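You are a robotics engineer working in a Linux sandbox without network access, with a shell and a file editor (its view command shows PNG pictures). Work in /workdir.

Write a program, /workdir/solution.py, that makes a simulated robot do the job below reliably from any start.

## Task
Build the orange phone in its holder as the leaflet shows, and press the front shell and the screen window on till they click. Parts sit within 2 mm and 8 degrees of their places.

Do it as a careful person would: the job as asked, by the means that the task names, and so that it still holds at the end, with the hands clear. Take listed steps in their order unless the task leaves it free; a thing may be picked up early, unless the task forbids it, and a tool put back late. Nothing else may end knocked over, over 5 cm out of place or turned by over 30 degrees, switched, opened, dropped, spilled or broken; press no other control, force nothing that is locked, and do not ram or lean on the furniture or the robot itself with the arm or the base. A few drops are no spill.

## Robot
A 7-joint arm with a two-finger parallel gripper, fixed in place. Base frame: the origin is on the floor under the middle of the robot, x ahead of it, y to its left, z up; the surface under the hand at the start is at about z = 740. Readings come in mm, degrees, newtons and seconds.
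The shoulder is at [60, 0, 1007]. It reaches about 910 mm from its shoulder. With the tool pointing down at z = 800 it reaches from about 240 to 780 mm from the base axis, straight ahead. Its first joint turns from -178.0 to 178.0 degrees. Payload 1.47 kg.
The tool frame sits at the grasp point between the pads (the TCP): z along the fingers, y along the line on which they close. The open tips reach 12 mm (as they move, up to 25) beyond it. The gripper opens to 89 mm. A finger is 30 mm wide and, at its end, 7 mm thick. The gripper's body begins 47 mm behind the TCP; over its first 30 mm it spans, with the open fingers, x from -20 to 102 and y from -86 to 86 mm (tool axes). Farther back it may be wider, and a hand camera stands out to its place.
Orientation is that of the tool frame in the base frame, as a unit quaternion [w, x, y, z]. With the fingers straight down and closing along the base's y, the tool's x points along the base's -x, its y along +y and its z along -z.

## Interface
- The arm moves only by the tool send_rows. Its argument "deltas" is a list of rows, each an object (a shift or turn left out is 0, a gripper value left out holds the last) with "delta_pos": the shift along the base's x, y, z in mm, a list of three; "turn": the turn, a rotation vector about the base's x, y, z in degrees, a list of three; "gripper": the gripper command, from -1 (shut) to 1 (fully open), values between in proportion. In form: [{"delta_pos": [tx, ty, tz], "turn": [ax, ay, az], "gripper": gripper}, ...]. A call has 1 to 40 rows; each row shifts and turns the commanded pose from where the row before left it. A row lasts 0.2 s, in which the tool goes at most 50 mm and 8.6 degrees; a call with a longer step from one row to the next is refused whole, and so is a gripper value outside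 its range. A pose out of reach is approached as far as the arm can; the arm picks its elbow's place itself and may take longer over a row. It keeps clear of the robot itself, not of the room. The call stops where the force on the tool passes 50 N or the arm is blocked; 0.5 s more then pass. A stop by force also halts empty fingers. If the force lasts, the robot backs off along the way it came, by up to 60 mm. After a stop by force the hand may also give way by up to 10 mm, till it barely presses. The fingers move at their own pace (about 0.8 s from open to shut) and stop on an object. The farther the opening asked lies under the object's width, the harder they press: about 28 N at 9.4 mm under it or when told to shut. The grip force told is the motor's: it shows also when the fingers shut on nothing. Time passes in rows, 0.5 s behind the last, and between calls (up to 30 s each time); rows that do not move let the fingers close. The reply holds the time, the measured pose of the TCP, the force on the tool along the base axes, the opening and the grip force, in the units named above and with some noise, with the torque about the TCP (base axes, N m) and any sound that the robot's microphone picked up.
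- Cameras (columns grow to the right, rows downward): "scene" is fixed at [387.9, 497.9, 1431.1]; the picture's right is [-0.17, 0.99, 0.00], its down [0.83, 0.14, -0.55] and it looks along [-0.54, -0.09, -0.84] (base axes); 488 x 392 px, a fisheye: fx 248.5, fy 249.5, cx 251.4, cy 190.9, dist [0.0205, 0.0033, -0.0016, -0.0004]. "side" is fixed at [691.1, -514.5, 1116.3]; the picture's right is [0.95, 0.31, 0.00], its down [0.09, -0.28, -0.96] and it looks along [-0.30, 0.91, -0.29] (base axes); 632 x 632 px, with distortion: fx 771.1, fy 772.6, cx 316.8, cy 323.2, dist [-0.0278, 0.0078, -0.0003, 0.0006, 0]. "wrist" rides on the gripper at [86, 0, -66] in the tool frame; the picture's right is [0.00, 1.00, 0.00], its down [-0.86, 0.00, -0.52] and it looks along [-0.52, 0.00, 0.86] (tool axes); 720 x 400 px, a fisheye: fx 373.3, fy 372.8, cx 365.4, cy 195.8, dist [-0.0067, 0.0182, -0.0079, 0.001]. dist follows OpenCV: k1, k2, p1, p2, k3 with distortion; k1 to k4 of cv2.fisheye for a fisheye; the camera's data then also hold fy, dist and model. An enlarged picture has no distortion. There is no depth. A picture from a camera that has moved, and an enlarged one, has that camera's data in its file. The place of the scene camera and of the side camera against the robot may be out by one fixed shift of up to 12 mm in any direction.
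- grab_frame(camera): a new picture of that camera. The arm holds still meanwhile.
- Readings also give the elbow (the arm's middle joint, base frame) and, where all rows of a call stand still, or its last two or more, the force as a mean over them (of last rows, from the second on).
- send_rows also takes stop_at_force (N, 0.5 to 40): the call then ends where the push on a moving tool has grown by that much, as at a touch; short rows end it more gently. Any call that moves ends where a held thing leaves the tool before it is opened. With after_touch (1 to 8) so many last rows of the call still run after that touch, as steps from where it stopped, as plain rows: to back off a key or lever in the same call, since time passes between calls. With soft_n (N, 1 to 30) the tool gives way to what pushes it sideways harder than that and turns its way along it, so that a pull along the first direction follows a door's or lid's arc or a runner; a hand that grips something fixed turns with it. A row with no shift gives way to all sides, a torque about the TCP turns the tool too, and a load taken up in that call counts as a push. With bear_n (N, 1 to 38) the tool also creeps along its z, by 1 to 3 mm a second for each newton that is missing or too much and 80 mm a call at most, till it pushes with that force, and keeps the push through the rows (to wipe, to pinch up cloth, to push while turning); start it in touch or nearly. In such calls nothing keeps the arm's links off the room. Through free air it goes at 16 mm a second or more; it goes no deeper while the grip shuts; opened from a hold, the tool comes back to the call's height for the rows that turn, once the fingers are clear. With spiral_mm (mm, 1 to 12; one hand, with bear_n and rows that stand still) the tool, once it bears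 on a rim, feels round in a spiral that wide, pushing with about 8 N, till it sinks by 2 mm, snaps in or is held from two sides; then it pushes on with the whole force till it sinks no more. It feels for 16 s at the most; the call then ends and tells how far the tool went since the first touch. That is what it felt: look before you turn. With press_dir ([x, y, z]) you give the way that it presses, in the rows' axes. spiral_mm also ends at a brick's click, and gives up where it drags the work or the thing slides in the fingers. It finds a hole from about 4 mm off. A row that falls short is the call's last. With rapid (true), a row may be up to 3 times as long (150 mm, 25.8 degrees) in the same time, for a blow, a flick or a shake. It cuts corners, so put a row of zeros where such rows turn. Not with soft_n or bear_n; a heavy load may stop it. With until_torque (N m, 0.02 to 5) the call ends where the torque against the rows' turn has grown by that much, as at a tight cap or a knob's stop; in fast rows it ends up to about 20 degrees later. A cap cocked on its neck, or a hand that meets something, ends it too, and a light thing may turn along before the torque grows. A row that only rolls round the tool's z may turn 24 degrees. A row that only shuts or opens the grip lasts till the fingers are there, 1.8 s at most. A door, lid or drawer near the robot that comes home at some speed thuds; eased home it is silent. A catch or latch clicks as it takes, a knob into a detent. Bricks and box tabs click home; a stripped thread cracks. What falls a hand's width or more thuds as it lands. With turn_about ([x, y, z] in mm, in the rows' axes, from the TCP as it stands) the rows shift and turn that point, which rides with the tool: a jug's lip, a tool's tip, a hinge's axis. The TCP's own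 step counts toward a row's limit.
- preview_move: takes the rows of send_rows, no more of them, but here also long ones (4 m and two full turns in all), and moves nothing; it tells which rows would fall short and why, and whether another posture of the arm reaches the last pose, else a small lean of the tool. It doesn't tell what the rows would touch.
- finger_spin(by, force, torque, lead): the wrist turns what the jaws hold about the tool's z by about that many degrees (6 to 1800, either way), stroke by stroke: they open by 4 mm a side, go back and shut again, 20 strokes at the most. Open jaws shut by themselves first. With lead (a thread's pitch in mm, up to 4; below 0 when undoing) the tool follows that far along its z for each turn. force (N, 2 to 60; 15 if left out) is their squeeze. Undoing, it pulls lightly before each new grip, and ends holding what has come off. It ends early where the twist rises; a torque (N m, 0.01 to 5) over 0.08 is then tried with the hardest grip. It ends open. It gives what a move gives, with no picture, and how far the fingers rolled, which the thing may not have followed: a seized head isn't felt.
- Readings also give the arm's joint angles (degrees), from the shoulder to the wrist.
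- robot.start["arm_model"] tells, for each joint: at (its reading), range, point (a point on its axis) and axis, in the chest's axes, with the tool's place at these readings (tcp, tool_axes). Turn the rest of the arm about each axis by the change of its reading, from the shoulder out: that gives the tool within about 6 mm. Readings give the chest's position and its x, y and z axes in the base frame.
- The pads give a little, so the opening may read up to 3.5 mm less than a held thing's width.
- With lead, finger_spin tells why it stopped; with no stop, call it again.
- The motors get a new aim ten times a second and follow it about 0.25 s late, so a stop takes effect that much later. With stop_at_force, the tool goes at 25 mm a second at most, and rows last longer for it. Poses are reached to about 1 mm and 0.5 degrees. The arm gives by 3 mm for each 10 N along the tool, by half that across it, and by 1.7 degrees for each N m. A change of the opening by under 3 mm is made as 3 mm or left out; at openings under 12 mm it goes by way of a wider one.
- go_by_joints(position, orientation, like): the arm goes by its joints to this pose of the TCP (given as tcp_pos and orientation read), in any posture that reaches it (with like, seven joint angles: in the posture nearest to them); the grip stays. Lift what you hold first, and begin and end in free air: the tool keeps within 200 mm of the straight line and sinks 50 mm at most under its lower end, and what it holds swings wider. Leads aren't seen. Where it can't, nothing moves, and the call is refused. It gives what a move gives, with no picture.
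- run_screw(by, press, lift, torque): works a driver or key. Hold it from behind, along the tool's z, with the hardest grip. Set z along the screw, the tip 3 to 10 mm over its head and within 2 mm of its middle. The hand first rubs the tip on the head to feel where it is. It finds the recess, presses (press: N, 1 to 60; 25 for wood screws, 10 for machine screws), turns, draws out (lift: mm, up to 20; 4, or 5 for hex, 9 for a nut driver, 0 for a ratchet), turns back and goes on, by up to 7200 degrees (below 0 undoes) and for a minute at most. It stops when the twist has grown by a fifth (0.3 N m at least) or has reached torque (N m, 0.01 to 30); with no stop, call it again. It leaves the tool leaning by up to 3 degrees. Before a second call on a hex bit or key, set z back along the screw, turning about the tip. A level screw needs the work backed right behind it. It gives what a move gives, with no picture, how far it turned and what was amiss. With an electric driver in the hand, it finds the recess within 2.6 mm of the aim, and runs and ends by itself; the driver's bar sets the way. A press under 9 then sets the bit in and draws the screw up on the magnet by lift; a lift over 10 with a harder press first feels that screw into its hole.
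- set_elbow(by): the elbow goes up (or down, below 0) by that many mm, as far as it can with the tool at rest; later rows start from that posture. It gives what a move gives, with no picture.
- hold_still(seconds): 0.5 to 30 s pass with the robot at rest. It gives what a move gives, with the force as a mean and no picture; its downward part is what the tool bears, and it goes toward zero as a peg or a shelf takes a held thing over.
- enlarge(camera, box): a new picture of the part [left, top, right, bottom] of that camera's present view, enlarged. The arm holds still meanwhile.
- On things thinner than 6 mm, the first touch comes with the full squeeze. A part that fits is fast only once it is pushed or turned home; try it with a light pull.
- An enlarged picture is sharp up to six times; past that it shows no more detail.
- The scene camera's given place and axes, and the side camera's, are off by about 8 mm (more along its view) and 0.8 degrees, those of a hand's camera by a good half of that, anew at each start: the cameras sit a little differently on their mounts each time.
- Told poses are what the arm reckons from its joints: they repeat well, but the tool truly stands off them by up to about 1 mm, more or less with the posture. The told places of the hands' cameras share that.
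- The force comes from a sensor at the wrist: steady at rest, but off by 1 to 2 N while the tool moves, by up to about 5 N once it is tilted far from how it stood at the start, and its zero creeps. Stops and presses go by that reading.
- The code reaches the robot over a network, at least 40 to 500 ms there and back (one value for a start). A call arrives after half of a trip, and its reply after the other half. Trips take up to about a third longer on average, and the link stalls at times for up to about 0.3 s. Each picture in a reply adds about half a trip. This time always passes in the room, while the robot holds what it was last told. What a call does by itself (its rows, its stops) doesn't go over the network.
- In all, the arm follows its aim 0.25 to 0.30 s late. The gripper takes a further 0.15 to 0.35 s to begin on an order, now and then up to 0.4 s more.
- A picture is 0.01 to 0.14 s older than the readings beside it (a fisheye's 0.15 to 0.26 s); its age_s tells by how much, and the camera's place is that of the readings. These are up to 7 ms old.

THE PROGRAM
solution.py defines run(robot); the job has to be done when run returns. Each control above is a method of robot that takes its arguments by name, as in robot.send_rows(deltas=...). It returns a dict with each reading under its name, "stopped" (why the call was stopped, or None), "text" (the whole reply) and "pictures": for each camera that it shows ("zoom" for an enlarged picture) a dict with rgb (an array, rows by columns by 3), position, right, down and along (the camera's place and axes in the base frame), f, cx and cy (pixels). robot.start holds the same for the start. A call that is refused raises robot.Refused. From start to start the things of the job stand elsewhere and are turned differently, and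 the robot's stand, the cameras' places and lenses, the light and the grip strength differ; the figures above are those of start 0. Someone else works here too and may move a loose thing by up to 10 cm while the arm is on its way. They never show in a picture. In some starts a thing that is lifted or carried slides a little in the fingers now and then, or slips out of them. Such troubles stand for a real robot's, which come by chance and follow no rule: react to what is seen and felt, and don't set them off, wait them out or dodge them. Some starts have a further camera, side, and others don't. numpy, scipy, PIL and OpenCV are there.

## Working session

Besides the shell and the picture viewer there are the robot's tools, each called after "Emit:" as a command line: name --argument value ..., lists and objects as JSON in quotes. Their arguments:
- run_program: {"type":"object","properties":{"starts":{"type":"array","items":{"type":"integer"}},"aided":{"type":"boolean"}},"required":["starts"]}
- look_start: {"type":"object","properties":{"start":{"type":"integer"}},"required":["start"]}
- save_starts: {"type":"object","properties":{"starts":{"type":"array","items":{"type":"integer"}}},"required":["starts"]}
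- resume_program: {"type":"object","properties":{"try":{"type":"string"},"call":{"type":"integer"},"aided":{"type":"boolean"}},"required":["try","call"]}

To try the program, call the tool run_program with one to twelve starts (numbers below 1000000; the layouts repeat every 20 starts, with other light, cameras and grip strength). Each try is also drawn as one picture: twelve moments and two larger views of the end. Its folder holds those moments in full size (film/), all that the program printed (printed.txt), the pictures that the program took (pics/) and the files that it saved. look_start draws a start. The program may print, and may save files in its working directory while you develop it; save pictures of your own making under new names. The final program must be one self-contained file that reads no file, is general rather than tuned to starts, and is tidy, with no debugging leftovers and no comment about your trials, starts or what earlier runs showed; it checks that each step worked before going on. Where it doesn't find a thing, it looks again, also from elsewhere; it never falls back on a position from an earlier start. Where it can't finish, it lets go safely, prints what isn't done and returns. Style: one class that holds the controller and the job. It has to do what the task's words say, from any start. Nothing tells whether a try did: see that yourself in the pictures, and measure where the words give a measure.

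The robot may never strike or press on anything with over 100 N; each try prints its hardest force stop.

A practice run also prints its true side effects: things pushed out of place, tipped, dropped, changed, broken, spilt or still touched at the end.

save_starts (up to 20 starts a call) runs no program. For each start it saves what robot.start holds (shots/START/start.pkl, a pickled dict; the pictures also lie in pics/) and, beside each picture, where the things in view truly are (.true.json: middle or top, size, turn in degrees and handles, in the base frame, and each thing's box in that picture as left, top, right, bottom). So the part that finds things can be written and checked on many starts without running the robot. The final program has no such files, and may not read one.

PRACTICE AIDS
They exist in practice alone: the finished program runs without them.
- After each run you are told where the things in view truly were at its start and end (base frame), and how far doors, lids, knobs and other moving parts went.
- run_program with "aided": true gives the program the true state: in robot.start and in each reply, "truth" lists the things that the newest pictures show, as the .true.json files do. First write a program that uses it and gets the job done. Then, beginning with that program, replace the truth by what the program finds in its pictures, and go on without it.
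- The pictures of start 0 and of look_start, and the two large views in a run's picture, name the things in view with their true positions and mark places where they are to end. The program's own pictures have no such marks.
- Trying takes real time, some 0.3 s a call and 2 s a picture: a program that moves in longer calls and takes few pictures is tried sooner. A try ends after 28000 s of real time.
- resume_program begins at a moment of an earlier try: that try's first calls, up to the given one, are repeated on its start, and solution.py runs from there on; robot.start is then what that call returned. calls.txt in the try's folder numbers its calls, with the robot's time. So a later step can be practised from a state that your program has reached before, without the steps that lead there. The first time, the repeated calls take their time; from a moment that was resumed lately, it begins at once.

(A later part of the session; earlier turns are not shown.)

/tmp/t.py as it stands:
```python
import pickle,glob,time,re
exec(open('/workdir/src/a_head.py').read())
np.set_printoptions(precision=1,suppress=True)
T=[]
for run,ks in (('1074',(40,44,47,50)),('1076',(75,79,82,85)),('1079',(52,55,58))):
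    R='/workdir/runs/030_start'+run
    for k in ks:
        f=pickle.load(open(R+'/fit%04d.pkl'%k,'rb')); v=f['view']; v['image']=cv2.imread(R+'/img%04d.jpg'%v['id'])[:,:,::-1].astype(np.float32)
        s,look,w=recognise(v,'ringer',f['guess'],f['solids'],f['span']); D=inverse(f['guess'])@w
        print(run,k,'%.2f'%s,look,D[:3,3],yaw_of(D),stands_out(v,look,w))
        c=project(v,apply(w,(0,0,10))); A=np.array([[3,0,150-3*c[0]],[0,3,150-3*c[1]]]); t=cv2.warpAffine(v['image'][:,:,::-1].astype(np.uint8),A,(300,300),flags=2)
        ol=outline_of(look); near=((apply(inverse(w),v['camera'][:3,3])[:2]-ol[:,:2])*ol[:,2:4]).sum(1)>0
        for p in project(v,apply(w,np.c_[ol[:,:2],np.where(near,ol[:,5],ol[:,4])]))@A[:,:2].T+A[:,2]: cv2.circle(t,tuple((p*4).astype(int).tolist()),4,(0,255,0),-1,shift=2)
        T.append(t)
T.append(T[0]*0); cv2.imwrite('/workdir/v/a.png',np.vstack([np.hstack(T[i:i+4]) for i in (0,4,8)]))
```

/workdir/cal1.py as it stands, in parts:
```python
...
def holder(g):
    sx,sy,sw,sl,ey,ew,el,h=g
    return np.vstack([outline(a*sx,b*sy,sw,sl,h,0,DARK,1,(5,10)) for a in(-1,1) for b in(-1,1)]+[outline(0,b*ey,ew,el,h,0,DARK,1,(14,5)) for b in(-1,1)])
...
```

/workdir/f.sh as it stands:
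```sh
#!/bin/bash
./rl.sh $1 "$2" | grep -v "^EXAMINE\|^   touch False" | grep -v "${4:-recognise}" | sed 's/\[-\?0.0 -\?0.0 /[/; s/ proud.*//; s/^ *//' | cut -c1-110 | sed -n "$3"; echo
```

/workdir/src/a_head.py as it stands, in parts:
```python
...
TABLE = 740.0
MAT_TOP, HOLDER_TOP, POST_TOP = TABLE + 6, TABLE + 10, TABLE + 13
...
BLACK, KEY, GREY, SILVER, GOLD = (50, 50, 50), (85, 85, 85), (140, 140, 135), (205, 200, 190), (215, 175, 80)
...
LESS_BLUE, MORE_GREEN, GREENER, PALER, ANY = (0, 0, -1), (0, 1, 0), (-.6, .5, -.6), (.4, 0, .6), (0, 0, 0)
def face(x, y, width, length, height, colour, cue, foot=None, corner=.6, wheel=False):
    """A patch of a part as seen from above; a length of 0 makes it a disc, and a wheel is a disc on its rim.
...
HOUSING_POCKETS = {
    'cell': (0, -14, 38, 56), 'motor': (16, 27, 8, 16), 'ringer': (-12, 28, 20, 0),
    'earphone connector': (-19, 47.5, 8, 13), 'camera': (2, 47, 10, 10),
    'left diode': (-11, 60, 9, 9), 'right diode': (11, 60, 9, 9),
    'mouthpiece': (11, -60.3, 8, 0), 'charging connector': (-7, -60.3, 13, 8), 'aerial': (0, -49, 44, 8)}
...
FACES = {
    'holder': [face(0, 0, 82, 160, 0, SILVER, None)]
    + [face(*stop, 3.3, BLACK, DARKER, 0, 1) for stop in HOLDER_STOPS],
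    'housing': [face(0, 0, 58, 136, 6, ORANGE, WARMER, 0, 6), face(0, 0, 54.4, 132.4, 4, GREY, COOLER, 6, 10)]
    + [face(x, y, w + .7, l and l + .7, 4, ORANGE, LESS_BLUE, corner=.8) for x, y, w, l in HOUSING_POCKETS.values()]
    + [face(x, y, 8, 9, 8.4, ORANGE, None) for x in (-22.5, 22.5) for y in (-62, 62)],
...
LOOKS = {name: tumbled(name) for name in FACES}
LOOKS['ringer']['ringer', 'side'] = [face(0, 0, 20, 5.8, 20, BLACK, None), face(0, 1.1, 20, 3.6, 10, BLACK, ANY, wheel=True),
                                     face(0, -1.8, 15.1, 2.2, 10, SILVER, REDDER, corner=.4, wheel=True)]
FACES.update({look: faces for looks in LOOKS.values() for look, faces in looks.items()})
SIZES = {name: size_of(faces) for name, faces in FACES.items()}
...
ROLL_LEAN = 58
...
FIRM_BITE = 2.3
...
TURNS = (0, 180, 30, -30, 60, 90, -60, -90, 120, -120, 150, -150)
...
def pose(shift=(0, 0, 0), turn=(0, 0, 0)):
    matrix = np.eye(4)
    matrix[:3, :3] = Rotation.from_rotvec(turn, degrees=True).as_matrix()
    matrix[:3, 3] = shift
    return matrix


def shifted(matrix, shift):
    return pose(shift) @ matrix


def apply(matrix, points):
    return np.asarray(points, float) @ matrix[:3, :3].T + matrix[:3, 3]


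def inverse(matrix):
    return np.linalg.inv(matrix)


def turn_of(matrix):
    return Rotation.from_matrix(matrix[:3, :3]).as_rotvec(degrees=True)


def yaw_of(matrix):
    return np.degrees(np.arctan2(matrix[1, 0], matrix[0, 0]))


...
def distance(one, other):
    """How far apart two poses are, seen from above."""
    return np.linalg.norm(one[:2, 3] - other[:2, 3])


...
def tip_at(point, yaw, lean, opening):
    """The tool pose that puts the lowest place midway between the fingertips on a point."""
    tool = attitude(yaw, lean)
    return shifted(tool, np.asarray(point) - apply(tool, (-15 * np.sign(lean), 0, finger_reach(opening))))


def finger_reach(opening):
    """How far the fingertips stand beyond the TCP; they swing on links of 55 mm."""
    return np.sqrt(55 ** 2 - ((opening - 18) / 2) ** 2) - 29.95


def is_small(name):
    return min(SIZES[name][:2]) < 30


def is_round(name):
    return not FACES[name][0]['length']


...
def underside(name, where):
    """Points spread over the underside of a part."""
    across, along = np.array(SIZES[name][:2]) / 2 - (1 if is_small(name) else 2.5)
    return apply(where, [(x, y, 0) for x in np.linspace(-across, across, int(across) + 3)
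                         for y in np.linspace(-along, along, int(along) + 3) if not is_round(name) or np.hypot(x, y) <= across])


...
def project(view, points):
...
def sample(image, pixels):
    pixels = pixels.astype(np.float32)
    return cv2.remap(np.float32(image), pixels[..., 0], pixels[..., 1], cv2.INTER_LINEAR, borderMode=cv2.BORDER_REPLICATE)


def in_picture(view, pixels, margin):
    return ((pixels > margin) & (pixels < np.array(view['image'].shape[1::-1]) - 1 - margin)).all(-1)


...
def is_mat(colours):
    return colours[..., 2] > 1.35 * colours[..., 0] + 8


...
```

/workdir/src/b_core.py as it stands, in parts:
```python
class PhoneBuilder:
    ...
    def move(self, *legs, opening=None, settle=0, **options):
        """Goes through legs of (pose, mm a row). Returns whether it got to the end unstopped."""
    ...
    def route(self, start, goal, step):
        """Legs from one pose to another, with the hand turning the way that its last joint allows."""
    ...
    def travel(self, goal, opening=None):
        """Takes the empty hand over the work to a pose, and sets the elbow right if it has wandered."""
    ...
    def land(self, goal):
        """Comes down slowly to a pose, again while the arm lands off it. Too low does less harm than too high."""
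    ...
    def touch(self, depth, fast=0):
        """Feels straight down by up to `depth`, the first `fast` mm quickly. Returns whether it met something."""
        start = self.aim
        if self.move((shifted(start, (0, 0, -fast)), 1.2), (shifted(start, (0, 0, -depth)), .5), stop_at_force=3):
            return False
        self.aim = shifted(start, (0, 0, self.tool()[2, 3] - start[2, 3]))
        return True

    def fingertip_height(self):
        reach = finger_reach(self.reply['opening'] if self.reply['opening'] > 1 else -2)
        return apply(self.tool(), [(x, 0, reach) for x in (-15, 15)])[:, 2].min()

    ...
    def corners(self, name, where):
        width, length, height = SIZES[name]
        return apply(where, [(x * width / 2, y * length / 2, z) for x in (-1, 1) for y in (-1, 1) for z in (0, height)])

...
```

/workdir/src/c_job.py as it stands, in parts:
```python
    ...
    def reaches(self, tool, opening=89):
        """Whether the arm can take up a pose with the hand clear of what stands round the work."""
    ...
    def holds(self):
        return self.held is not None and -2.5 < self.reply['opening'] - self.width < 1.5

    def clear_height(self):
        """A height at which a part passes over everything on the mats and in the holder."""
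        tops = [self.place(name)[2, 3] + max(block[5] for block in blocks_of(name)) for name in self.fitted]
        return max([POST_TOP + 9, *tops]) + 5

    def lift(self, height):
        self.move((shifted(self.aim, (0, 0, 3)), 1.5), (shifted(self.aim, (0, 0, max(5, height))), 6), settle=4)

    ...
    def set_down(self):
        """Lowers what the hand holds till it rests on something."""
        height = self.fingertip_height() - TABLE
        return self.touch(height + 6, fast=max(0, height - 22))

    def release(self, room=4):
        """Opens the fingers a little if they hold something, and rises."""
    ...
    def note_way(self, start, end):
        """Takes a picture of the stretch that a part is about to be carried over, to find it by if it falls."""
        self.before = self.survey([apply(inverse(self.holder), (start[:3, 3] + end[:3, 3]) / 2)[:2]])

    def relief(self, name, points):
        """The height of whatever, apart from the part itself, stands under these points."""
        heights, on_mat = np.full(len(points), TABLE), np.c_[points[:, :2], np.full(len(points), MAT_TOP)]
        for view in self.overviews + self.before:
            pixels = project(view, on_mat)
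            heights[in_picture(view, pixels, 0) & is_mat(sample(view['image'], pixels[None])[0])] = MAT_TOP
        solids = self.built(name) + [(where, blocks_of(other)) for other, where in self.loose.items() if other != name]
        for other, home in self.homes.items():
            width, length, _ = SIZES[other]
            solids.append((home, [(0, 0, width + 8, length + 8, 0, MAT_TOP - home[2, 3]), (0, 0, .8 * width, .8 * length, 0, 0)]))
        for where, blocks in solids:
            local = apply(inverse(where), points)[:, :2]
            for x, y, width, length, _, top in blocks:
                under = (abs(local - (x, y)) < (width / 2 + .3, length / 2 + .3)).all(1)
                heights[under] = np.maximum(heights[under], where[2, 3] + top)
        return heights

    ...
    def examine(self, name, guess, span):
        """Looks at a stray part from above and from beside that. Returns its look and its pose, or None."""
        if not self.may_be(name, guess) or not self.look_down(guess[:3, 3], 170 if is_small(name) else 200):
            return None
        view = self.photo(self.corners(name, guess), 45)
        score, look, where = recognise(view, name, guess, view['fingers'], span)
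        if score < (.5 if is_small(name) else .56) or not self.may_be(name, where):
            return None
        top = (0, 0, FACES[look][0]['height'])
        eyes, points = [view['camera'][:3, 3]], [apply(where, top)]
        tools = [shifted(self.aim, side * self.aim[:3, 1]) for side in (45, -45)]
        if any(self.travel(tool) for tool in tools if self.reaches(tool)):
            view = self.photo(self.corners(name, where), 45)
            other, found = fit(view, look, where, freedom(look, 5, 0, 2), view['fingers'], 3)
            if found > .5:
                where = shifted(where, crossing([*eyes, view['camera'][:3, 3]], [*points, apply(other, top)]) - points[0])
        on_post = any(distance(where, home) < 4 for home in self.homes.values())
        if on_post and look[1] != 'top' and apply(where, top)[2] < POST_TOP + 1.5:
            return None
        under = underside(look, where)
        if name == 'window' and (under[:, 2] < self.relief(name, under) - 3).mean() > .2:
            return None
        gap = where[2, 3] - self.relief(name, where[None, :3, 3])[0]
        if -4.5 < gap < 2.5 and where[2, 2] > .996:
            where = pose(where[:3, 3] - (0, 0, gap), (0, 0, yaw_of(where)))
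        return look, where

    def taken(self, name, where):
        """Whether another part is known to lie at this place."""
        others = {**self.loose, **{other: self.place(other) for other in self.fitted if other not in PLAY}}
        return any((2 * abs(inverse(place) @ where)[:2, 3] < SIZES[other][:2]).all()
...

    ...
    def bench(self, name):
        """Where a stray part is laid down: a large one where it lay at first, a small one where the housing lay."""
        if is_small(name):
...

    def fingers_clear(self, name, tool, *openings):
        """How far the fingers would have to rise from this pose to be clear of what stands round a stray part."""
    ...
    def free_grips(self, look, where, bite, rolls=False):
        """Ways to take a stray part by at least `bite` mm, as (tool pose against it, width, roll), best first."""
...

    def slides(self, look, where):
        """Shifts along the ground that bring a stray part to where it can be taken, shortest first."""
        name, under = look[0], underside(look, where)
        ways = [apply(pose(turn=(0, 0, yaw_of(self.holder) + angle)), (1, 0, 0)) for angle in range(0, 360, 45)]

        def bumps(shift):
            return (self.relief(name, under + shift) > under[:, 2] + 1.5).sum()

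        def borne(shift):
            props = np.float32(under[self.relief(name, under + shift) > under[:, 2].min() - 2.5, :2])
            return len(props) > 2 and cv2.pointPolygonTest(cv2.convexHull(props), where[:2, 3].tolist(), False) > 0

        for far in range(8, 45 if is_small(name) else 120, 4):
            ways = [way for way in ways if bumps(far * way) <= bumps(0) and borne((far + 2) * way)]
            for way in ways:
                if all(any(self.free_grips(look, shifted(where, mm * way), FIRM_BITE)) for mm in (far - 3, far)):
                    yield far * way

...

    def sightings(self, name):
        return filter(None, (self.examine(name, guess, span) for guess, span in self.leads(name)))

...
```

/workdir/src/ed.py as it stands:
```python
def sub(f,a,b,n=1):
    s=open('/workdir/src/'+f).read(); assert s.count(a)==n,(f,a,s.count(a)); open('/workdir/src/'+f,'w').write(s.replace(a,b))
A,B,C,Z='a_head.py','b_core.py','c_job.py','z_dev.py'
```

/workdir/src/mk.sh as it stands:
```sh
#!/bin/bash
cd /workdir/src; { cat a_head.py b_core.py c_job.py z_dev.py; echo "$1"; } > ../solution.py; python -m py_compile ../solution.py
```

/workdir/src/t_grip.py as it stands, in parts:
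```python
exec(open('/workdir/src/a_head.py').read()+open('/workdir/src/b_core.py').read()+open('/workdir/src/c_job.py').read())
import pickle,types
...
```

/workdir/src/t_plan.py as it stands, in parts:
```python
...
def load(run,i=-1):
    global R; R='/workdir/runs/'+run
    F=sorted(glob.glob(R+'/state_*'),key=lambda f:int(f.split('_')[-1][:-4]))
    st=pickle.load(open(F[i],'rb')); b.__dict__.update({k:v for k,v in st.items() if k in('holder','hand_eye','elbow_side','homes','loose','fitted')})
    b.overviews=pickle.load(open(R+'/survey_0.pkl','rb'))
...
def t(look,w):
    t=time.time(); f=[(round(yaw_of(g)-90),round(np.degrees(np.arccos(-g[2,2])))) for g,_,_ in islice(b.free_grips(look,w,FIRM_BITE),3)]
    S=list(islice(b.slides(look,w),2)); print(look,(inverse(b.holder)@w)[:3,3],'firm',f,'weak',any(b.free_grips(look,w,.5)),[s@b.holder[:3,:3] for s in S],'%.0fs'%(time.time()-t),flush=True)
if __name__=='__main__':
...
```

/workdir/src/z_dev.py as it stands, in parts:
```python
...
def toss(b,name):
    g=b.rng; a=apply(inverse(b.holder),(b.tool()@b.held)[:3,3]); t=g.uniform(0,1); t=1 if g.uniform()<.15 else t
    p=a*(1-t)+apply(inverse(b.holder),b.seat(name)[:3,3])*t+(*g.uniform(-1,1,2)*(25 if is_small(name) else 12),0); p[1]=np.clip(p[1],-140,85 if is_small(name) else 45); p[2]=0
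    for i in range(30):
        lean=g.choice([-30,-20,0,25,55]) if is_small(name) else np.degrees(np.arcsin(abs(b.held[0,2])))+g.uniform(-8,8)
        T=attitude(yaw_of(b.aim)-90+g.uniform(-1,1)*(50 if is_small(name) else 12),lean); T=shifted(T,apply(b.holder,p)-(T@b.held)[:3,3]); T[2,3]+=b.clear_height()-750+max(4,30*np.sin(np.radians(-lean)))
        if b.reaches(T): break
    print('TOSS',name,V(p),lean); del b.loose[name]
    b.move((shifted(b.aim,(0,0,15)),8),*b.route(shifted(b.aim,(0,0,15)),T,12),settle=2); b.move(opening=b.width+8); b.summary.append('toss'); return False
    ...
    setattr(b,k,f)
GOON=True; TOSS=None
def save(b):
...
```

View /workdir/v/a.png

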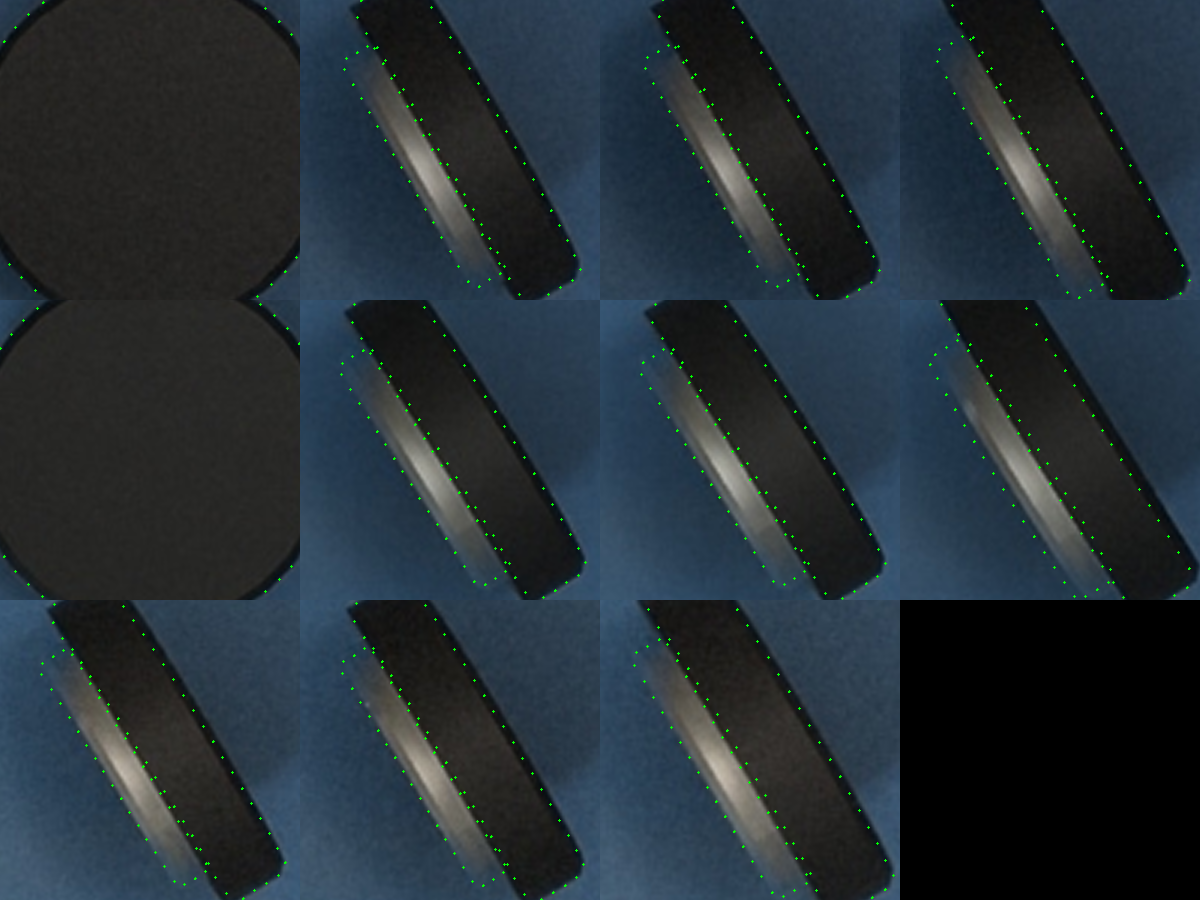

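```bash
cd /workdir/src && cat > /tmp/e.py <<'E'
from ed import *
sub(A,"face(0, 1.1, 20, 3.6, 10, BLACK, ANY, wheel=True)","face(0, .9, 20, 4, 10, BLACK, ANY, wheel=True)")
sub(A,"face(0, -1.8, 15.1, 2.2, 10,","face(0, -2, 15.1, 1.8, 10,")
sub(C,'''        """Lowers what the hand holds till it rests on something."""
        height = self.fingertip_height() - TABLE
        return self.touch(height + 6, fast=max(0, height - 22))
''','''        """Lowers what the hand holds till two touches agree that it rests on something."""
        for _ in range(4):
            height = self.fingertip_height() - TABLE
            self.touch(height + 6, fast=max(0, height - 22))
            if self.fingertip_height() - TABLE > height - 1.5:
                break
''')
sub(C,'''        heights, on_mat = np.full(len(points), TABLE), np.c_[points[:, :2], np.full(len(points), MAT_TOP)]
        for view in self.overviews + self.before:
            pixels = project(view, on_mat)
            heights[in_picture(view, pixels, 0) & is_mat(sample(view['image'], pixels[None])[0])] = MAT_TOP
''','''        heights = np.full(len(points), TABLE)
        levels = [np.c_[points[:, :2], np.full(len(points), level)] for level in (TABLE, MAT_TOP)]
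        for view in self.overviews + self.before:
            pixels = project(view, levels)
            heights[(in_picture(view, pixels, 0) & is_mat(sample(view['image'], pixels))).all(0)] = MAT_TOP
''')
sub(C,'''        top = (0, 0, FACES[look][0]['height'])
        eyes, points = [view['camera'][:3, 3]], [apply(where, top)]
''','''        top, found = (0, 0, FACES[look][0]['height']), 0
        eyes, points = [view['camera'][:3, 3]], [apply(where, top)]
''')
sub(C,'''        if on_post and look[1] != 'top' and apply(where, top)[2] < POST_TOP + 1.5:''','''        if on_post and look[1] != 'top' and (min(score, found) < .6 or apply(where, top)[2] < POST_TOP + 1.5):''')
sub(C,'''        if -4.5 < gap < 2.5 and where[2, 2] > .996:''','''        if (abs(gap) < 9 if is_small(name) else -4.5 < gap < 2.5) and where[2, 2] > .996:''')
s=open('c_job.py').read()
a=s.index('    def slides('); b=s.index('    def sightings(')
s=s[:a]+'''    def settled(self, look, where):
        """The pose in which a part comes to rest from this one, and how much of it has run into something."""
        under = underside(look, where)
        ground = self.relief(look[0], under)
        bumps = ground > under[:, 2] + 1.8
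        plane = np.c_[np.ones(len(under)), under[:, :2] - where[:2, 3]]
        height, *slope = linprog((1, 0, 0), -plane, -np.where(bumps, TABLE, ground), bounds=[(0, None), (-.6, .6), (-.6, .6)]).x
        tilt = np.degrees(np.arctan((slope[1], -slope[0], 0))) * (not is_small(look))
        return pose((*where[:2, 3], height), tilt) @ pose(turn=(0, 0, yaw_of(where))), bumps.sum()

    def slides(self, look, where):
        """Ways along the ground to where a stray part can be taken, each a list of poses, shortest first."""
        start, leaning = self.settled(look, where if is_small(look) else shifted(where, (0, 0, 2)))
        ways = {angle: [start] for angle in yaw_of(self.holder) - yaw_of(where) + np.arange(0, 360, 45)}
        for _ in range(11 if is_small(look) else 30):
            for angle, way in list(ways.items()):
                place, bumps = self.settled(look, way[-1] @ pose(apply(pose(turn=(0, 0, angle)), (4, 0, 0))))
                drop = (start if is_small(look) else way[-1])[2, 3] - place[2, 3]
                way.append(place)
                if bumps > leaning or drop > 2.5:
                    del ways[angle]
                elif len(way) > 2 and all(any(self.free_grips(look, place, FIRM_BITE)) for place in way[:-3:-1]):
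                    yield ways.pop(angle)

    def drag(self, look, where, skip):
        """Slides a stray part under a fingertip to where it can be taken. Returns whether it found a way to."""
        name, top = look[0], (0, 0, SIZES[look][2])
        tips = [tip_at(apply(where, top), yaw_of(self.holder) + turn, lean, -2) for lean in (30, 45, 58, 15) for turn in TURNS]
        ways = list(islice(self.slides(look, where), 3))
        for way in ways[skip % 3:] + ways[:skip % 3]:
            shifts = [apply(place, top) - apply(way[0], top) for place in way]
            for tip in tips:
                tools = tip, shifted(tip, shifts[len(way) // 2]), shifted(tip, shifts[-1])
                if (all(self.reaches(tool, 0) and not self.fingers_clear(name, tool, -2) for tool in tools)
                        and self.travel(shifted(tip, (0, 0, 9)), opening=0)):
                    if self.touch(14, fast=4):
                        start = shifted(self.aim, (0, 0, -1.2))
                        self.move((start, .6), *[(shifted(start, shift), 2.1) for shift in shifts], settle=2)
                        self.loose[name] = way[-1]
                    self.release()
                    return True
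        return False

    def can_roll(self, where):
        return all(self.reaches(where @ tip_at((0, 0, height), yaw, ROLL_LEAN, 20), 28) for yaw in (-12, 12) for height in (0, 30))

    def laying(self, look, grip, roll):
        """The tool's pose for laying a stray part on the bench, turned so that it can be taken again, or None."""
        name, tools = look[0], []
        for turn in TURNS:
            where = self.bench(name) @ pose(turn=(0, 0, turn))
            tool = where @ pose((0, 0, 3), (-roll, 0, 0)) @ grip
            if self.reaches(tool) and self.reaches(shifted(tool, (0, 0, 30))):
                if self.grip(name, where) is not None if look[1] == 'top' else self.can_roll(where):
                    return tool
                tools.append(tool)
        return tools[0] if tools else None

    def rescue(self, look, where, skip):
        """Takes a stray part to the bench, or rolls it over if it lies there already. Returns whether it found a way to.

        `skip` counts the tries that left it where it was; each is made in another way.
        """
        name, top = look[0], SIZES[look][2]
        self.loose[name] = where
        self.note_way(where, self.bench(name))
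        firm = any(self.free_grips(look, where, FIRM_BITE))
        if (skip in (2, 4)) == firm and self.drag(look, where, skip):
            return True
        rolls = look[1] != 'top' and distance(where, self.bench(name)) < 25
        if rolls and is_round(look):
            where = next(filter(self.can_roll, (self.bench(name) @ pose(apply(inverse(self.bench(name)), where[:3, 3]), (0, 0, turn))
                                                for turn in TURNS)), where)
        options = [(grip, width, goal) for grip, width, roll in islice(self.free_grips(look, where, .5, rolls), 5)
                   for goal in [self.laying(look, grip, roll)] if goal is not None]
        for grip, width, goal in (options[skip:] + options[:skip])[:3]:
            if not self.travel(shifted(where @ grip, (0, 0, top + 8)), opening=max(width + 7, 14)):
                continue
            self.touch(top + 10.5, fast=5)
            if self.fingertip_height() > self.corners(look, where)[:, 2].max() - .5:
                continue
            # The fingers grow a little longer as they close.
            lowest = self.tool()[2, 3] + .4 + max(0, finger_reach(width) - finger_reach(width + 7))
            self.land(shifted(where @ grip, (0, 0, lowest - (where @ grip)[2, 3])))
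            self.move(opening=max(0, width - 14))
            self.held, self.width = inverse(self.tool()) @ where, self.reply['opening'] + 1
            if max(1.5, width - 7) < self.reply['opening'] < width + 4:
                self.lift(self.clear_height() + 8 - where[2, 3])
                self.move(*self.route(self.aim, shifted(goal, (0, 0, self.clear_height() + 5 - self.bench(name)[2, 3])), 12))
                del self.loose[name]
                if self.holds():
                    self.set_down()
                    laid = self.tool() @ self.held
                    self.loose[name] = pose((*laid[:2, 3], self.bench(name)[2, 3]), (0, 0, yaw_of(laid)))
            self.release()
            break
        return bool(options)

'''+s[b:]
open('c_job.py','w').write(s)
E
PYTHONPATH=. python /tmp/e.py; python /tmp/t.py | cut -c1-60; cd ..;  ./f.sh 030_start1073 "TOSS board" 1,8p xxx;  ./f.sh 030_start1074 "TOSS board" 1,8p xxx; grep -n "state\|TOSS" runs/030_start107[34]/log.txt | grep -A1 "TOSS board"; cat src/t_grip.py | head -20
```

```text
1074 40 1.00 ('ringer', 'back') [-0.4  1.2 -0.9] 2.349362084
1074 44 0.88 ('ringer', 'side') [0.3 3.2 0.2] -2.24726551532
1074 47 0.90 ('ringer', 'side') [0.4 3.7 0.1] -2.24511207854
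1074 50 0.76 ('ringer', 'side') [3.3 1.3 0.1] -61.0631009560
1076 75 1.00 ('ringer', 'back') [-0.5 -0.1 -0.6] 1.536112942
1076 79 0.85 ('ringer', 'side') [1.2 3.8 0.3] 0.400085747113
1076 82 0.83 ('ringer', 'side') [1.2 3.8 0.4] 0.568651439844
1076 85 0.74 ('ringer', 'side') [-1.6 -0.2  0.1] -58.1897415
1079 52 0.93 ('ringer', 'side') [0.4 3.5 0.3] -0.69055398952
1079 55 0.93 ('ringer', 'side') [0.4 3.5 0.4] -0.78799987444
1079 58 0.82 ('ringer', 'side') [2.8 1.6 0.4] -59.0404032425
TOSS board [34.1 20.2 0] 7.41393497786358
RECOVER board
arrivals#253 ['[48.3 19]', '[231.0 57]']
TRUE [49.5 19.8 -0] yaw 0 tilt 21 [740.0, 760.0]
recognise 0.9 top [49.7 20.3 -1][-0.1 20.1 0]
examine ('top', '[49.6 20.4 -1][-0.1 20.1 0]')
RESCUE ('board', 'top') [49.6 20.4 -1][-0.1 20.1 0] 0
drag False [49.6 20.4 -1][-0.1 20.1 0]

TOSS board [84.4 16.8 0] 13.92403334057963
RECOVER board
arrivals#277 ['[69.4 16]', '[226.4 46]']
TRUE [66.0 15.0 1] yaw 1 tilt 26 [740.0, 765.0]
recognise 0.8 top [66.5 15.3 0][0.0 -26.2 0]
examine ('top', '[66.5 15.2 0][0.0 -26.2 0]')
RESCUE ('board', 'top') [66.5 15.2 0][0.0 -26.2 0] 0
drag False [66.5 15.2 0][0.0 -26.2 0]

runs/030_start1073/log.txt:457:TOSS board [34.12 20.25 0.00] 7.441393497786358
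runs/030_start1073/log.txt:464:   state 251
--
runs/030_start1074/log.txt:557:TOSS board [84.45 16.85 0.00] 13.992403334057963
runs/030_start1074/log.txt:564:   state 275
exec(open('/workdir/src/a_head.py').read()+open('/workdir/src/b_core.py').read()+open('/workdir/src/c_job.py').read())
import pickle,types
np.set_printoptions(precision=0,suppress=True,linewidth=200)
s=pickle.load(open('/workdir/shots/14/start.pkl','rb')); b=PhoneBuilder(types.SimpleNamespace(start=s))
level=lambda m: pose(m[:3,3],(0,0,yaw_of(m)))
H=pickle.load(open('/workdir/src/holders.pkl','rb'))
if __name__=='__main__':
  print(s['arm_model']['range'])
  b.holder=level(H[14]); b.holder[2,3]=750
  for yaw,p in((148,(-119,30,-1)),(180,(0,0,9)),(-32,(-119,30,-1))):
    for lean in (-20,-10,0,10,20):
        t=b.holder@b.tip_at(p,yaw,lean,58); print(yaw,lean,b.reaches(t),b.posture(t),b.posture(t,10))
```

```bash
cd /workdir/src && cat > /tmp/e.py <<'E'
from ed import *
sub(C,'''            where = next(filter(self.can_roll, (self.bench(name) @ pose(apply(inverse(self.bench(name)), where[:3, 3]), (0, 0, turn))
                                                for turn in TURNS)), where)
''','''            where = next(filter(self.can_roll, (where @ pose(turn=(0, 0, turn)) for turn in TURNS)), where)
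''')
E
PYTHONPATH=. python /tmp/e.py; python - <<'E'
s=open('t_plan.py').read()
s=s.replace("F[i],'rb'","F[i] if i<0 else R+'/state_%d.pkl'%i,'rb'")
s=s.replace("[s@b.holder[:3,:3] for s in S]","[((inverse(b.holder)@s[-1])[:3,3],turn_of(inverse(b.holder)@s[-1])) for s in S]").replace("slides(look,w),2)","slides(look,w),3)")
s+='''
    load('030_start1073',251); t(('board','top'),b.holder@pose((49.6,20.4,-1.3),(0,20.1,0)))
    load('030_start1074',275); t(('board','top'),b.holder@pose((66.5,15.2,.5),(0,-26.2,0)))
    load('030_start1079'); t(('earphone connector','back'),b.holder@pose((75.6,78.9,-10.3),(0,0,61)))
    t(('earpiece','back'),b.holder@pose((13,-19,11.4),(0,0,0)))
    b.fitted={'housing':np.eye(4)}
    for n,p,r in (('cell',(50,0,-1),(0,25,0)),('screen',(55,0,-3),(0,15,10)),('number pad',(68,0,-7),(0,-12,10)),('aerial',(55,0,-10),(0,0,80)),('camera',(47,0,-10),(0,0,10))): 
        w=b.settled((n,'top'),b.holder@pose(np.add(p,(0,0,8*(not is_small(n)))),r))[0]; print(turn_of(inverse(b.holder)@w)); t((n,'top'),w)
'''
open('t_plan.py','w').write(s)
E
python t_plan.py
```

```text
rec 236 0.69 ('window', 'top') [-11.2  15.4  17.5] [-4.6  1.6 -0.3]
('window', 'top') [-11.2  15.4  17.5] firm [(0, 20), (0, 32), (0, 10)] weak True [(array([-16.8,  21.1,  17.1]), array([ 0. ,  0. , -0.4])), (array([-19.2,  15.4,  17.1]), array([ 0. ,  0. , -0.4])), (array([-16.8,   9.8,  17.1]), array([ 0. ,  0. , -0.4]))] 9s
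('window', 'top') [-2.5 27.  17. ] firm [] weak True [(array([-2.5, 43. , 16.9]), array([1.9, 0.5, 7. ])), (array([-13.8,  38.3,  17.1]), array([0. , 0. , 7.2])), (array([-18.5,  27. ,  17.1]), array([0., 0., 7.]))] 24s
('window', 'top') [ 1. 10. 17.] firm [] weak True [(array([ 1., -2., 17.]), array([-2.6,  0.1,  6. ])), (array([17. , 10. , 17.1]), array([0., 0., 6.])), (array([-15. ,  10. ,  17.1]), array([0., 0., 6.]))] 23s
('window', 'top') [-23.  14.  17.] firm [(0, 20), (0, 32), (0, 10)] weak True [(array([-15. ,  14. ,  17.1]), array([0., 0., 7.])), (array([-17.3,  19.7,  17.1]), array([0., 0., 7.])), (array([-23.,  22.,  17.]), array([0.2, 2.7, 7. ]))] 7s
('window', 'top') [-40.   0.  10.] firm [(90, 20), (90, 32), (90, 45)] weak True [(array([-40.,   8.,   0.]), array([ -0. , -31.1,   0. ])), (array([-44.9,   5.7,  -2.2]), array([  0. , -24.3,   0. ])), (array([-44.9,  -5.7,  -2.2]), array([  0. , -24.3,   0. ]))] 6s
rec 75 0.83 ('ringer', 'back') [-114.5   -7.9   -4.9] [0. 0. 0.]
('ringer', 'back') [-114.5   -7.9   -4.9] firm [] weak False [] 23s
('board', 'top') [49.6 20.4 -1.3] firm [] weak False [] 24s
('board', 'top') [66.5 15.2  0.5] firm [] weak False [(array([84.5, 14.9,  8. ]), array([  2.8, -24.7,  -2.1])), (array([81.5, -1.9,  6.4]), array([  2. , -22.9,  -1.6]))] 19s
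('earphone connector', 'back') [ 75.6  78.9 -10.3] firm [(0, 32), (60, 20), (-120, 45)] weak True [(array([ 75.6,  86.9, -10.5]), array([ 0., -0., 61.])), (array([ 69.9,  84.6, -10.5]), array([ 0., -0., 61.])), (array([ 67.6,  78.9, -10.5]), array([ 0., -0., 61.]))] 13s
('earpiece', 'back') [ 13.  -19.   11.4] firm [] weak False [] 15s
[ 0.  23.6 -0. ]
('cell', 'top') [50.   0.  -4.2] firm [(90, 20), (90, 32), (90, 45)] weak True [(array([55.2,  5.7, -5.2]), array([ 0. , 19.4,  0. ])), (array([50. ,  8. , -4.2]), array([ 0. , 23.3,  0. ])), (array([44.9,  5.7, -2.6]), array([ 0. , 29.4,  0. ]))] 11s
[ 1.4 16.3 10.2]
('screen', 'top') [55.  0. -4.] firm [(90, 20), (90, 32), (90, 45)] weak True [(array([62.7, -0. , -5.2]), array([-1.5, 16.2, 11.1])), (array([60.4,  5.7, -4.8]), array([ 1.4, 14.1, 11.4])), (array([55.,  8., -4.]), array([ 1.6, 16.2, 11.5]))] 6s
[ 0.8 -9.4 10.1]
('number pad', 'top') [68.   0.  -7.3] firm [(90, 32), (90, 45), (-90, 20)] weak True [(array([75.9, -0. , -6.4]), array([ -1. , -10.5,  10.1])), (array([73.6,  5.6, -6.8]), array([  0.9, -10.9,  10.3])), (array([68. ,  8. , -7.3]), array([ 0.8, -9.3, 10.1]))] 5s
[ 0. -0. 80.]
('aerial', 'top') [ 55.    0.  -10.5] firm [(-180, 20), (-180, 32), (0, 45)] weak True [(array([ 63. ,   0. , -10.5]), array([ 0., -0., 80.])), (array([ 60.7,   5.7, -10.5]), array([ 0., -0., 80.])), (array([ 55. ,   8. , -10.5]), array([ 0., -0., 80.]))] 6s
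[ 0. -0. 10.]
('camera', 'top') [ 47.    0.  -10.5] firm [(-90, 20), (-90, 10), (-105, 20)] weak True [(array([ 55. ,   0. , -10.5]), array([ 0., -0., 10.])), (array([ 52.7,   5.7, -10.5]), array([ 0., -0., 10.])), (array([ 47. ,   8. , -10.5]), array([ 0., -0., 10.]))] 10s
```

```bash
cd /workdir/src && cat > /tmp/t2.py <<'E'
exec(open('t_plan.py').read().split("if __name__=='__main__':\n    load")[0])
load('030_start1073',251); print(list(b.fitted)); look=('board','top'); w=b.holder@pose((49.6,20.4,-1.3),(0,20.1,0))
print(b.relief('board',apply(b.holder,[(x,20,0) for x in range(20,100,4)]))-750)
s,l=b.settled(look,shifted(w,(0,0,2))); print(l)
for ang in (0,180,225,270):
    p=s
    for i in range(7):
        p,bm=b.settled(look,p@pose(apply(pose(turn=(0,0,ang)),(4,0,0)))); W=inverse(b.holder)@p
        print(ang,W[:3,3],turn_of(W),bm,any(b.free_grips(look,p,FIRM_BITE)),[round(b.fingers_clear('board',p@tip_at((0,e,-.5),0,20,50),51,58),1) for e in (-46,0,46)])
E
python /tmp/t2.py
```

```text
['housing', 'ringer', 'earphone connector']
[  4.7   4.7   6.7   0.7   0.7   0.7 -10.  -10.  -10.  -10.  -10.  -10.  -10.  -10.   -4.   -4.   -4.   -4.   -4.   -4. ]
0
0 [53.3 20.4 -3.1] [-0.  20.7 -0. ] 0 False [np.float64(10.6), np.float64(10.6), np.float64(23.7)]
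0 [57.  20.4 -3.7] [-0.  18.7 -0. ] 140 False [np.float64(10.1), np.float64(10.1), np.float64(23.1)]
0 [60.8 20.4 -5.1] [-0.  14.9 -0. ] 320 False [np.float64(9.4), np.float64(9.4), np.float64(22.4)]
0 [ 64.7  20.4 -10.7] [-0. -0. -0.] 445 False [np.float64(16.2), np.float64(16.2), np.float64(19.7)]
0 [ 68.7  20.4 -10.7] [-0. -0. -0.] 576 False [np.float64(11.4), np.float64(11.4), np.float64(19.7)]
0 [ 72.7  20.4 -10.7] [-0. -0. -0.] 713 False [np.float64(11.4), np.float64(11.4), np.float64(19.7)]
0 [ 76.7  20.4 -10.7] [-0. -0. -0.] 890 False [np.float64(10.2), np.float64(10.2), np.float64(19.7)]
180 [45.9 20.4 -0.8] [-0.  26.5 -0. ] 0 False [np.float64(11.7), np.float64(11.7), np.float64(16.2)]
180 [42.3 20.4  0.5] [-0.  30.4 -0. ] 1 False [np.float64(11.0), np.float64(11.0), np.float64(19.0)]
180 [38.9 20.4  2.2] [-0.  35.7 -0. ] 0 False [np.float64(9.7), np.float64(9.7), np.float64(22.7)]
180 [35.6 20.4  4.3] [-0.  34.3 -0. ] 0 False [np.float64(6.2), np.float64(6.2), np.float64(19.3)]
180 [32.3 20.4  6.2] [-0.  33.8 -0. ] 0 False [np.float64(3.7), np.float64(3.8), np.float64(16.8)]
180 [29.  20.4  8.1] [-0.  33.6 -0.1] 0 True [np.float64(1.6), np.float64(1.6), np.float64(14.7)]
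180 [25.7 20.4 10. ] [ 2.6 19.4 -0.1] 0 True [0, 0, 0]
225 [47.  17.6 -1.2] [-0.  25.6 -0. ] 0 False [np.float64(11.6), np.float64(11.6), np.float64(15.6)]
225 [44.5 14.7 -0.7] [-0.  27.1 -0. ] 0 False [np.float64(13.2), np.float64(12.0), np.float64(15.6)]
225 [41.9 11.9  0.5] [-0.  30.5 -0. ] 2 False [np.float64(12.4), np.float64(10.3), np.float64(17.4)]
225 [39.5  9.1  1.7] [-0.  34.4 -0. ] 0 False [np.float64(12.4), np.float64(8.9), np.float64(19.1)]
225 [37.2  6.3  3.3] [-0.  39.7 -0. ] 0 False [np.float64(12.7), np.float64(12.7), np.float64(22.6)]
225 [35.   3.4  4.8] [-0.1 43.1 -0. ] 0 False [np.float64(14.5), np.float64(14.5), np.float64(23.6)]
225 [32.9  0.6  6.6] [-0.1 41.5 -0.1] 0 False [np.float64(11.1), np.float64(11.2), np.float64(19.6)]
270 [49.6 16.4 -1.9] [-0.  23.8 -0. ] 0 False [np.float64(11.3), np.float64(12.5), np.float64(17.4)]
270 [49.6 12.4 -2.3] [-0.  22.8 -0. ] 0 False [np.float64(13.8), np.float64(12.5), np.float64(17.8)]
270 [49.6  8.4 -1.9] [-0.  23.7 -0. ] 0 False [np.float64(14.4), np.float64(13.1), np.float64(17.3)]
270 [49.6  4.4 -2.3] [-0.  22.8 -0. ] 0 False [np.float64(13.8), np.float64(11.3), np.float64(17.8)]
270 [49.6  0.4 -1.9] [-0.  23.7 -0. ] 0 False [np.float64(14.4), np.float64(11.2), np.float64(18.0)]
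270 [49.6 -3.6 -2.3] [-0.  22.8 -0. ] 0 False [np.float64(13.5), np.float64(11.1), np.float64(17.8)]
270 [49.6 -7.6 -1.9] [-0.  23.7 -0. ] 0 False [np.float64(12.5), np.float64(11.2), np.float64(18.0)]
```

```bash
cd /workdir/src && cat > /tmp/e.py <<'E'
from ed import *
sub(C,"bumps = ground > under[:, 2] + 1.8\n","bumps = ground > under[:, 2] + 1.8 + 2 * np.hypot(*where[:2, 2])\n")
E
PYTHONPATH=. python /tmp/e.py; cat > /tmp/t2.py <<'E'
exec(open('t_plan.py').read().split("if __name__=='__main__':\n    load")[0])
for full in (0,1):
  for run,k,p,r in (('030_start1073',251,(49.6,20.4,-1.3),20.1),('030_start1074',275,(66.5,15.2,.5),-26.2)):
    load(run,k)
    if full: 
        for n in HOUSING_POCKETS: b.fitted[n]=np.eye(4); b.loose.pop(n,None)
    t(('board','top'),b.holder@pose(p,(0,r,0)))
b.fitted['board']=np.eye(4)
t(('earpiece','back'),b.holder@pose((13,-19,11.4),(0,0,0)))
E
python /tmp/t2.py &
cat > /tmp/t3.py <<'E'
import pickle,glob,re,time
new={};exec(open('/workdir/src/a_head.py').read(),new); exec(open('/workdir/src/a_head.030').read())
for R in sorted(glob.glob('/workdir/runs/030_*')+glob.glob('/workdir/runs/028_*')):
    L=open(R+'/log.txt').read(); H=pickle.load(open(sorted(glob.glob(R+'/state_*'))[0],'rb'))['holder']; out=[]
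    for m in re.finditer(r'TOSS ([a-z ]+) \[.*?arrivals#(\d+).*?TRUE \[(\S+) (\S+)',L,re.S):
        n,k,x,y=m.groups(); a,b=pickle.load(open(R+'/survey_%s.pkl'%k,'rb')); r=[]
        for f in (arrivals,new['arrivals']):
            t=time.time(); P=f(a,b,n); t=time.time()-t; d=[np.hypot(*(apply(inverse(H),p)[:2]-(float(x),float(y)))) for p in P]
            r.append('%s/%d'%(next((i for i,e in enumerate(d) if e<max(9,max(SIZES[n])/3)),'X'),len(P)))
        out.append('%s %s>%s'%(n[:6],*r)+(' %.0fs'%t if t>2 else ''))
    print(R[-4:],' | '.join(out),flush=True)
E
python /tmp/t3.py; wait
```

```text
1043 housin 0/2>0/2 | motor 0/3>0/1 | call k 0/2>0/2
1044 housin X/3>0/4 | aerial 0/1>0/1 | call k 0/4>0/4
1046 housin 0/2>0/2 | camera 0/6>0/2 | screen 0/3>0/4
1049 cell X/1>X/1 | ringer 0/2>0/2
1050 housin 0/2>0/2 | ringer 0/2>0/2 | call k 0/2>0/2
1051 camera 0/2>0/2 | board 0/1>0/1
1056 housin 0/2>0/2 | earpho 0/1>0/1 | call k 0/1>0/1
1057 earpho 0/1>0/1 | board 0/1>0/1 | number 0/1>0/1
('board', 'top') [49.6 20.4 -1.3] firm [] weak False [(array([25.8, 20.4,  9.7]), array([ 2.3, 19.4, -0.1])), (array([28.3, -5. ,  8.7]), array([-2.6, 18. , -0.6])), (array([25.5, 48.5, 10.7]), array([ 1.3, 34.7,  1.6]))] 18s
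1058 cell 0/1>0/1 | motor 0/3>0/3 | call k 0/2>0/2
1059 housin 0/1>0/1 | camera 0/2>0/2
1072 ringer 0/2>0/2 | right  0/2>0/2 | number 0/2>0/2
1073 ringer 0/2>0/2 | earpho X/2>0/1 | board 0/2>0/2
1074 ringer 0/2>0/1 | earpho X/2>0/1 | board 0/2>0/2
1075 ringer 0/2>0/2 | aerial 0/1>0/1 | earpie 0/1>0/1
1076 motor 0/3>0/3 | ringer 0/1>0/1 | board 0/2>0/2
1077 motor X/6>0/6 | ringer 0/2>0/2 | screen 0/2>0/2
1078 ringer 0/2>0/2 | chargi 0/2>0/2 | screen 0/2>0/2
1079 ringer 0/2>0/2 | earpho X/1>X/1 | earpie 0/1>0/1
1085 cell 0/3>0/2 | ringer 0/3>0/2 | mouthp 0/3>0/1
1086 ringer 0/3>0/2 | aerial 0/1>0/1 | call k 0/3>0/3
('board', 'top') [66.5 15.2  0.5] firm [] weak False [(array([84.5, 14.9,  8. ]), array([  2.8, -24.7,  -2.1])), (array([81.5, -1.9,  6.4]), array([  2. , -22.9,  -1.6]))] 20s
('board', 'top') [49.6 20.4 -1.3] firm [] weak False [(array([25.8, 20.4,  9.7]), array([ 2.3, 19.4, -0.1])), (array([28.3, -5. ,  8.7]), array([-2.6, 18. , -0.6])), (array([25.5, 48.5, 10.7]), array([ 1.3, 34.7,  1.6]))] 18s
('board', 'top') [66.5 15.2  0.5] firm [] weak False [(array([81.8, 15.3,  0.9]), array([  0.7, -12.8,   0.2])), (array([82.6, 32.3,  0.4]), array([ 4.3, -0.6,  0.7])), (array([82.8, -1.7, -0.3]), array([-2.4, -7.6,  0.3]))] 12s
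('earpiece', 'back') [ 13.  -19.   11.4] firm [(0, 20), (0, 32), (0, 45)] weak True [(array([ 21. , -19. ,  11.4]), array([0., 0., 0.])), (array([ 18.7, -13.3,  11.4]), array([0., 0., 0.])), (array([ 13. , -11. ,  11.4]), array([0., 0., 0.]))] 11s
```

```bash
cd /workdir/src && python - <<'E'
from ed import *
sub(Z,"t=1 if g.uniform()<.15 else t\n","t=1 if g.uniform()<.15 else t\n    if name=='board' and GAP: t=g.uniform(.62,.9)\n")
sub(Z,"GOON=True; TOSS=None","GOON=True; TOSS=None; GAP=False")
E
./mk.sh "short(); GAP=True; TOSS=lambda g:[str(g.choice(SMALL)),'ringer','board',str(g.choice(BIG[2:6]))]; EXTRA=['cell']"
```

```text
(no output)
```

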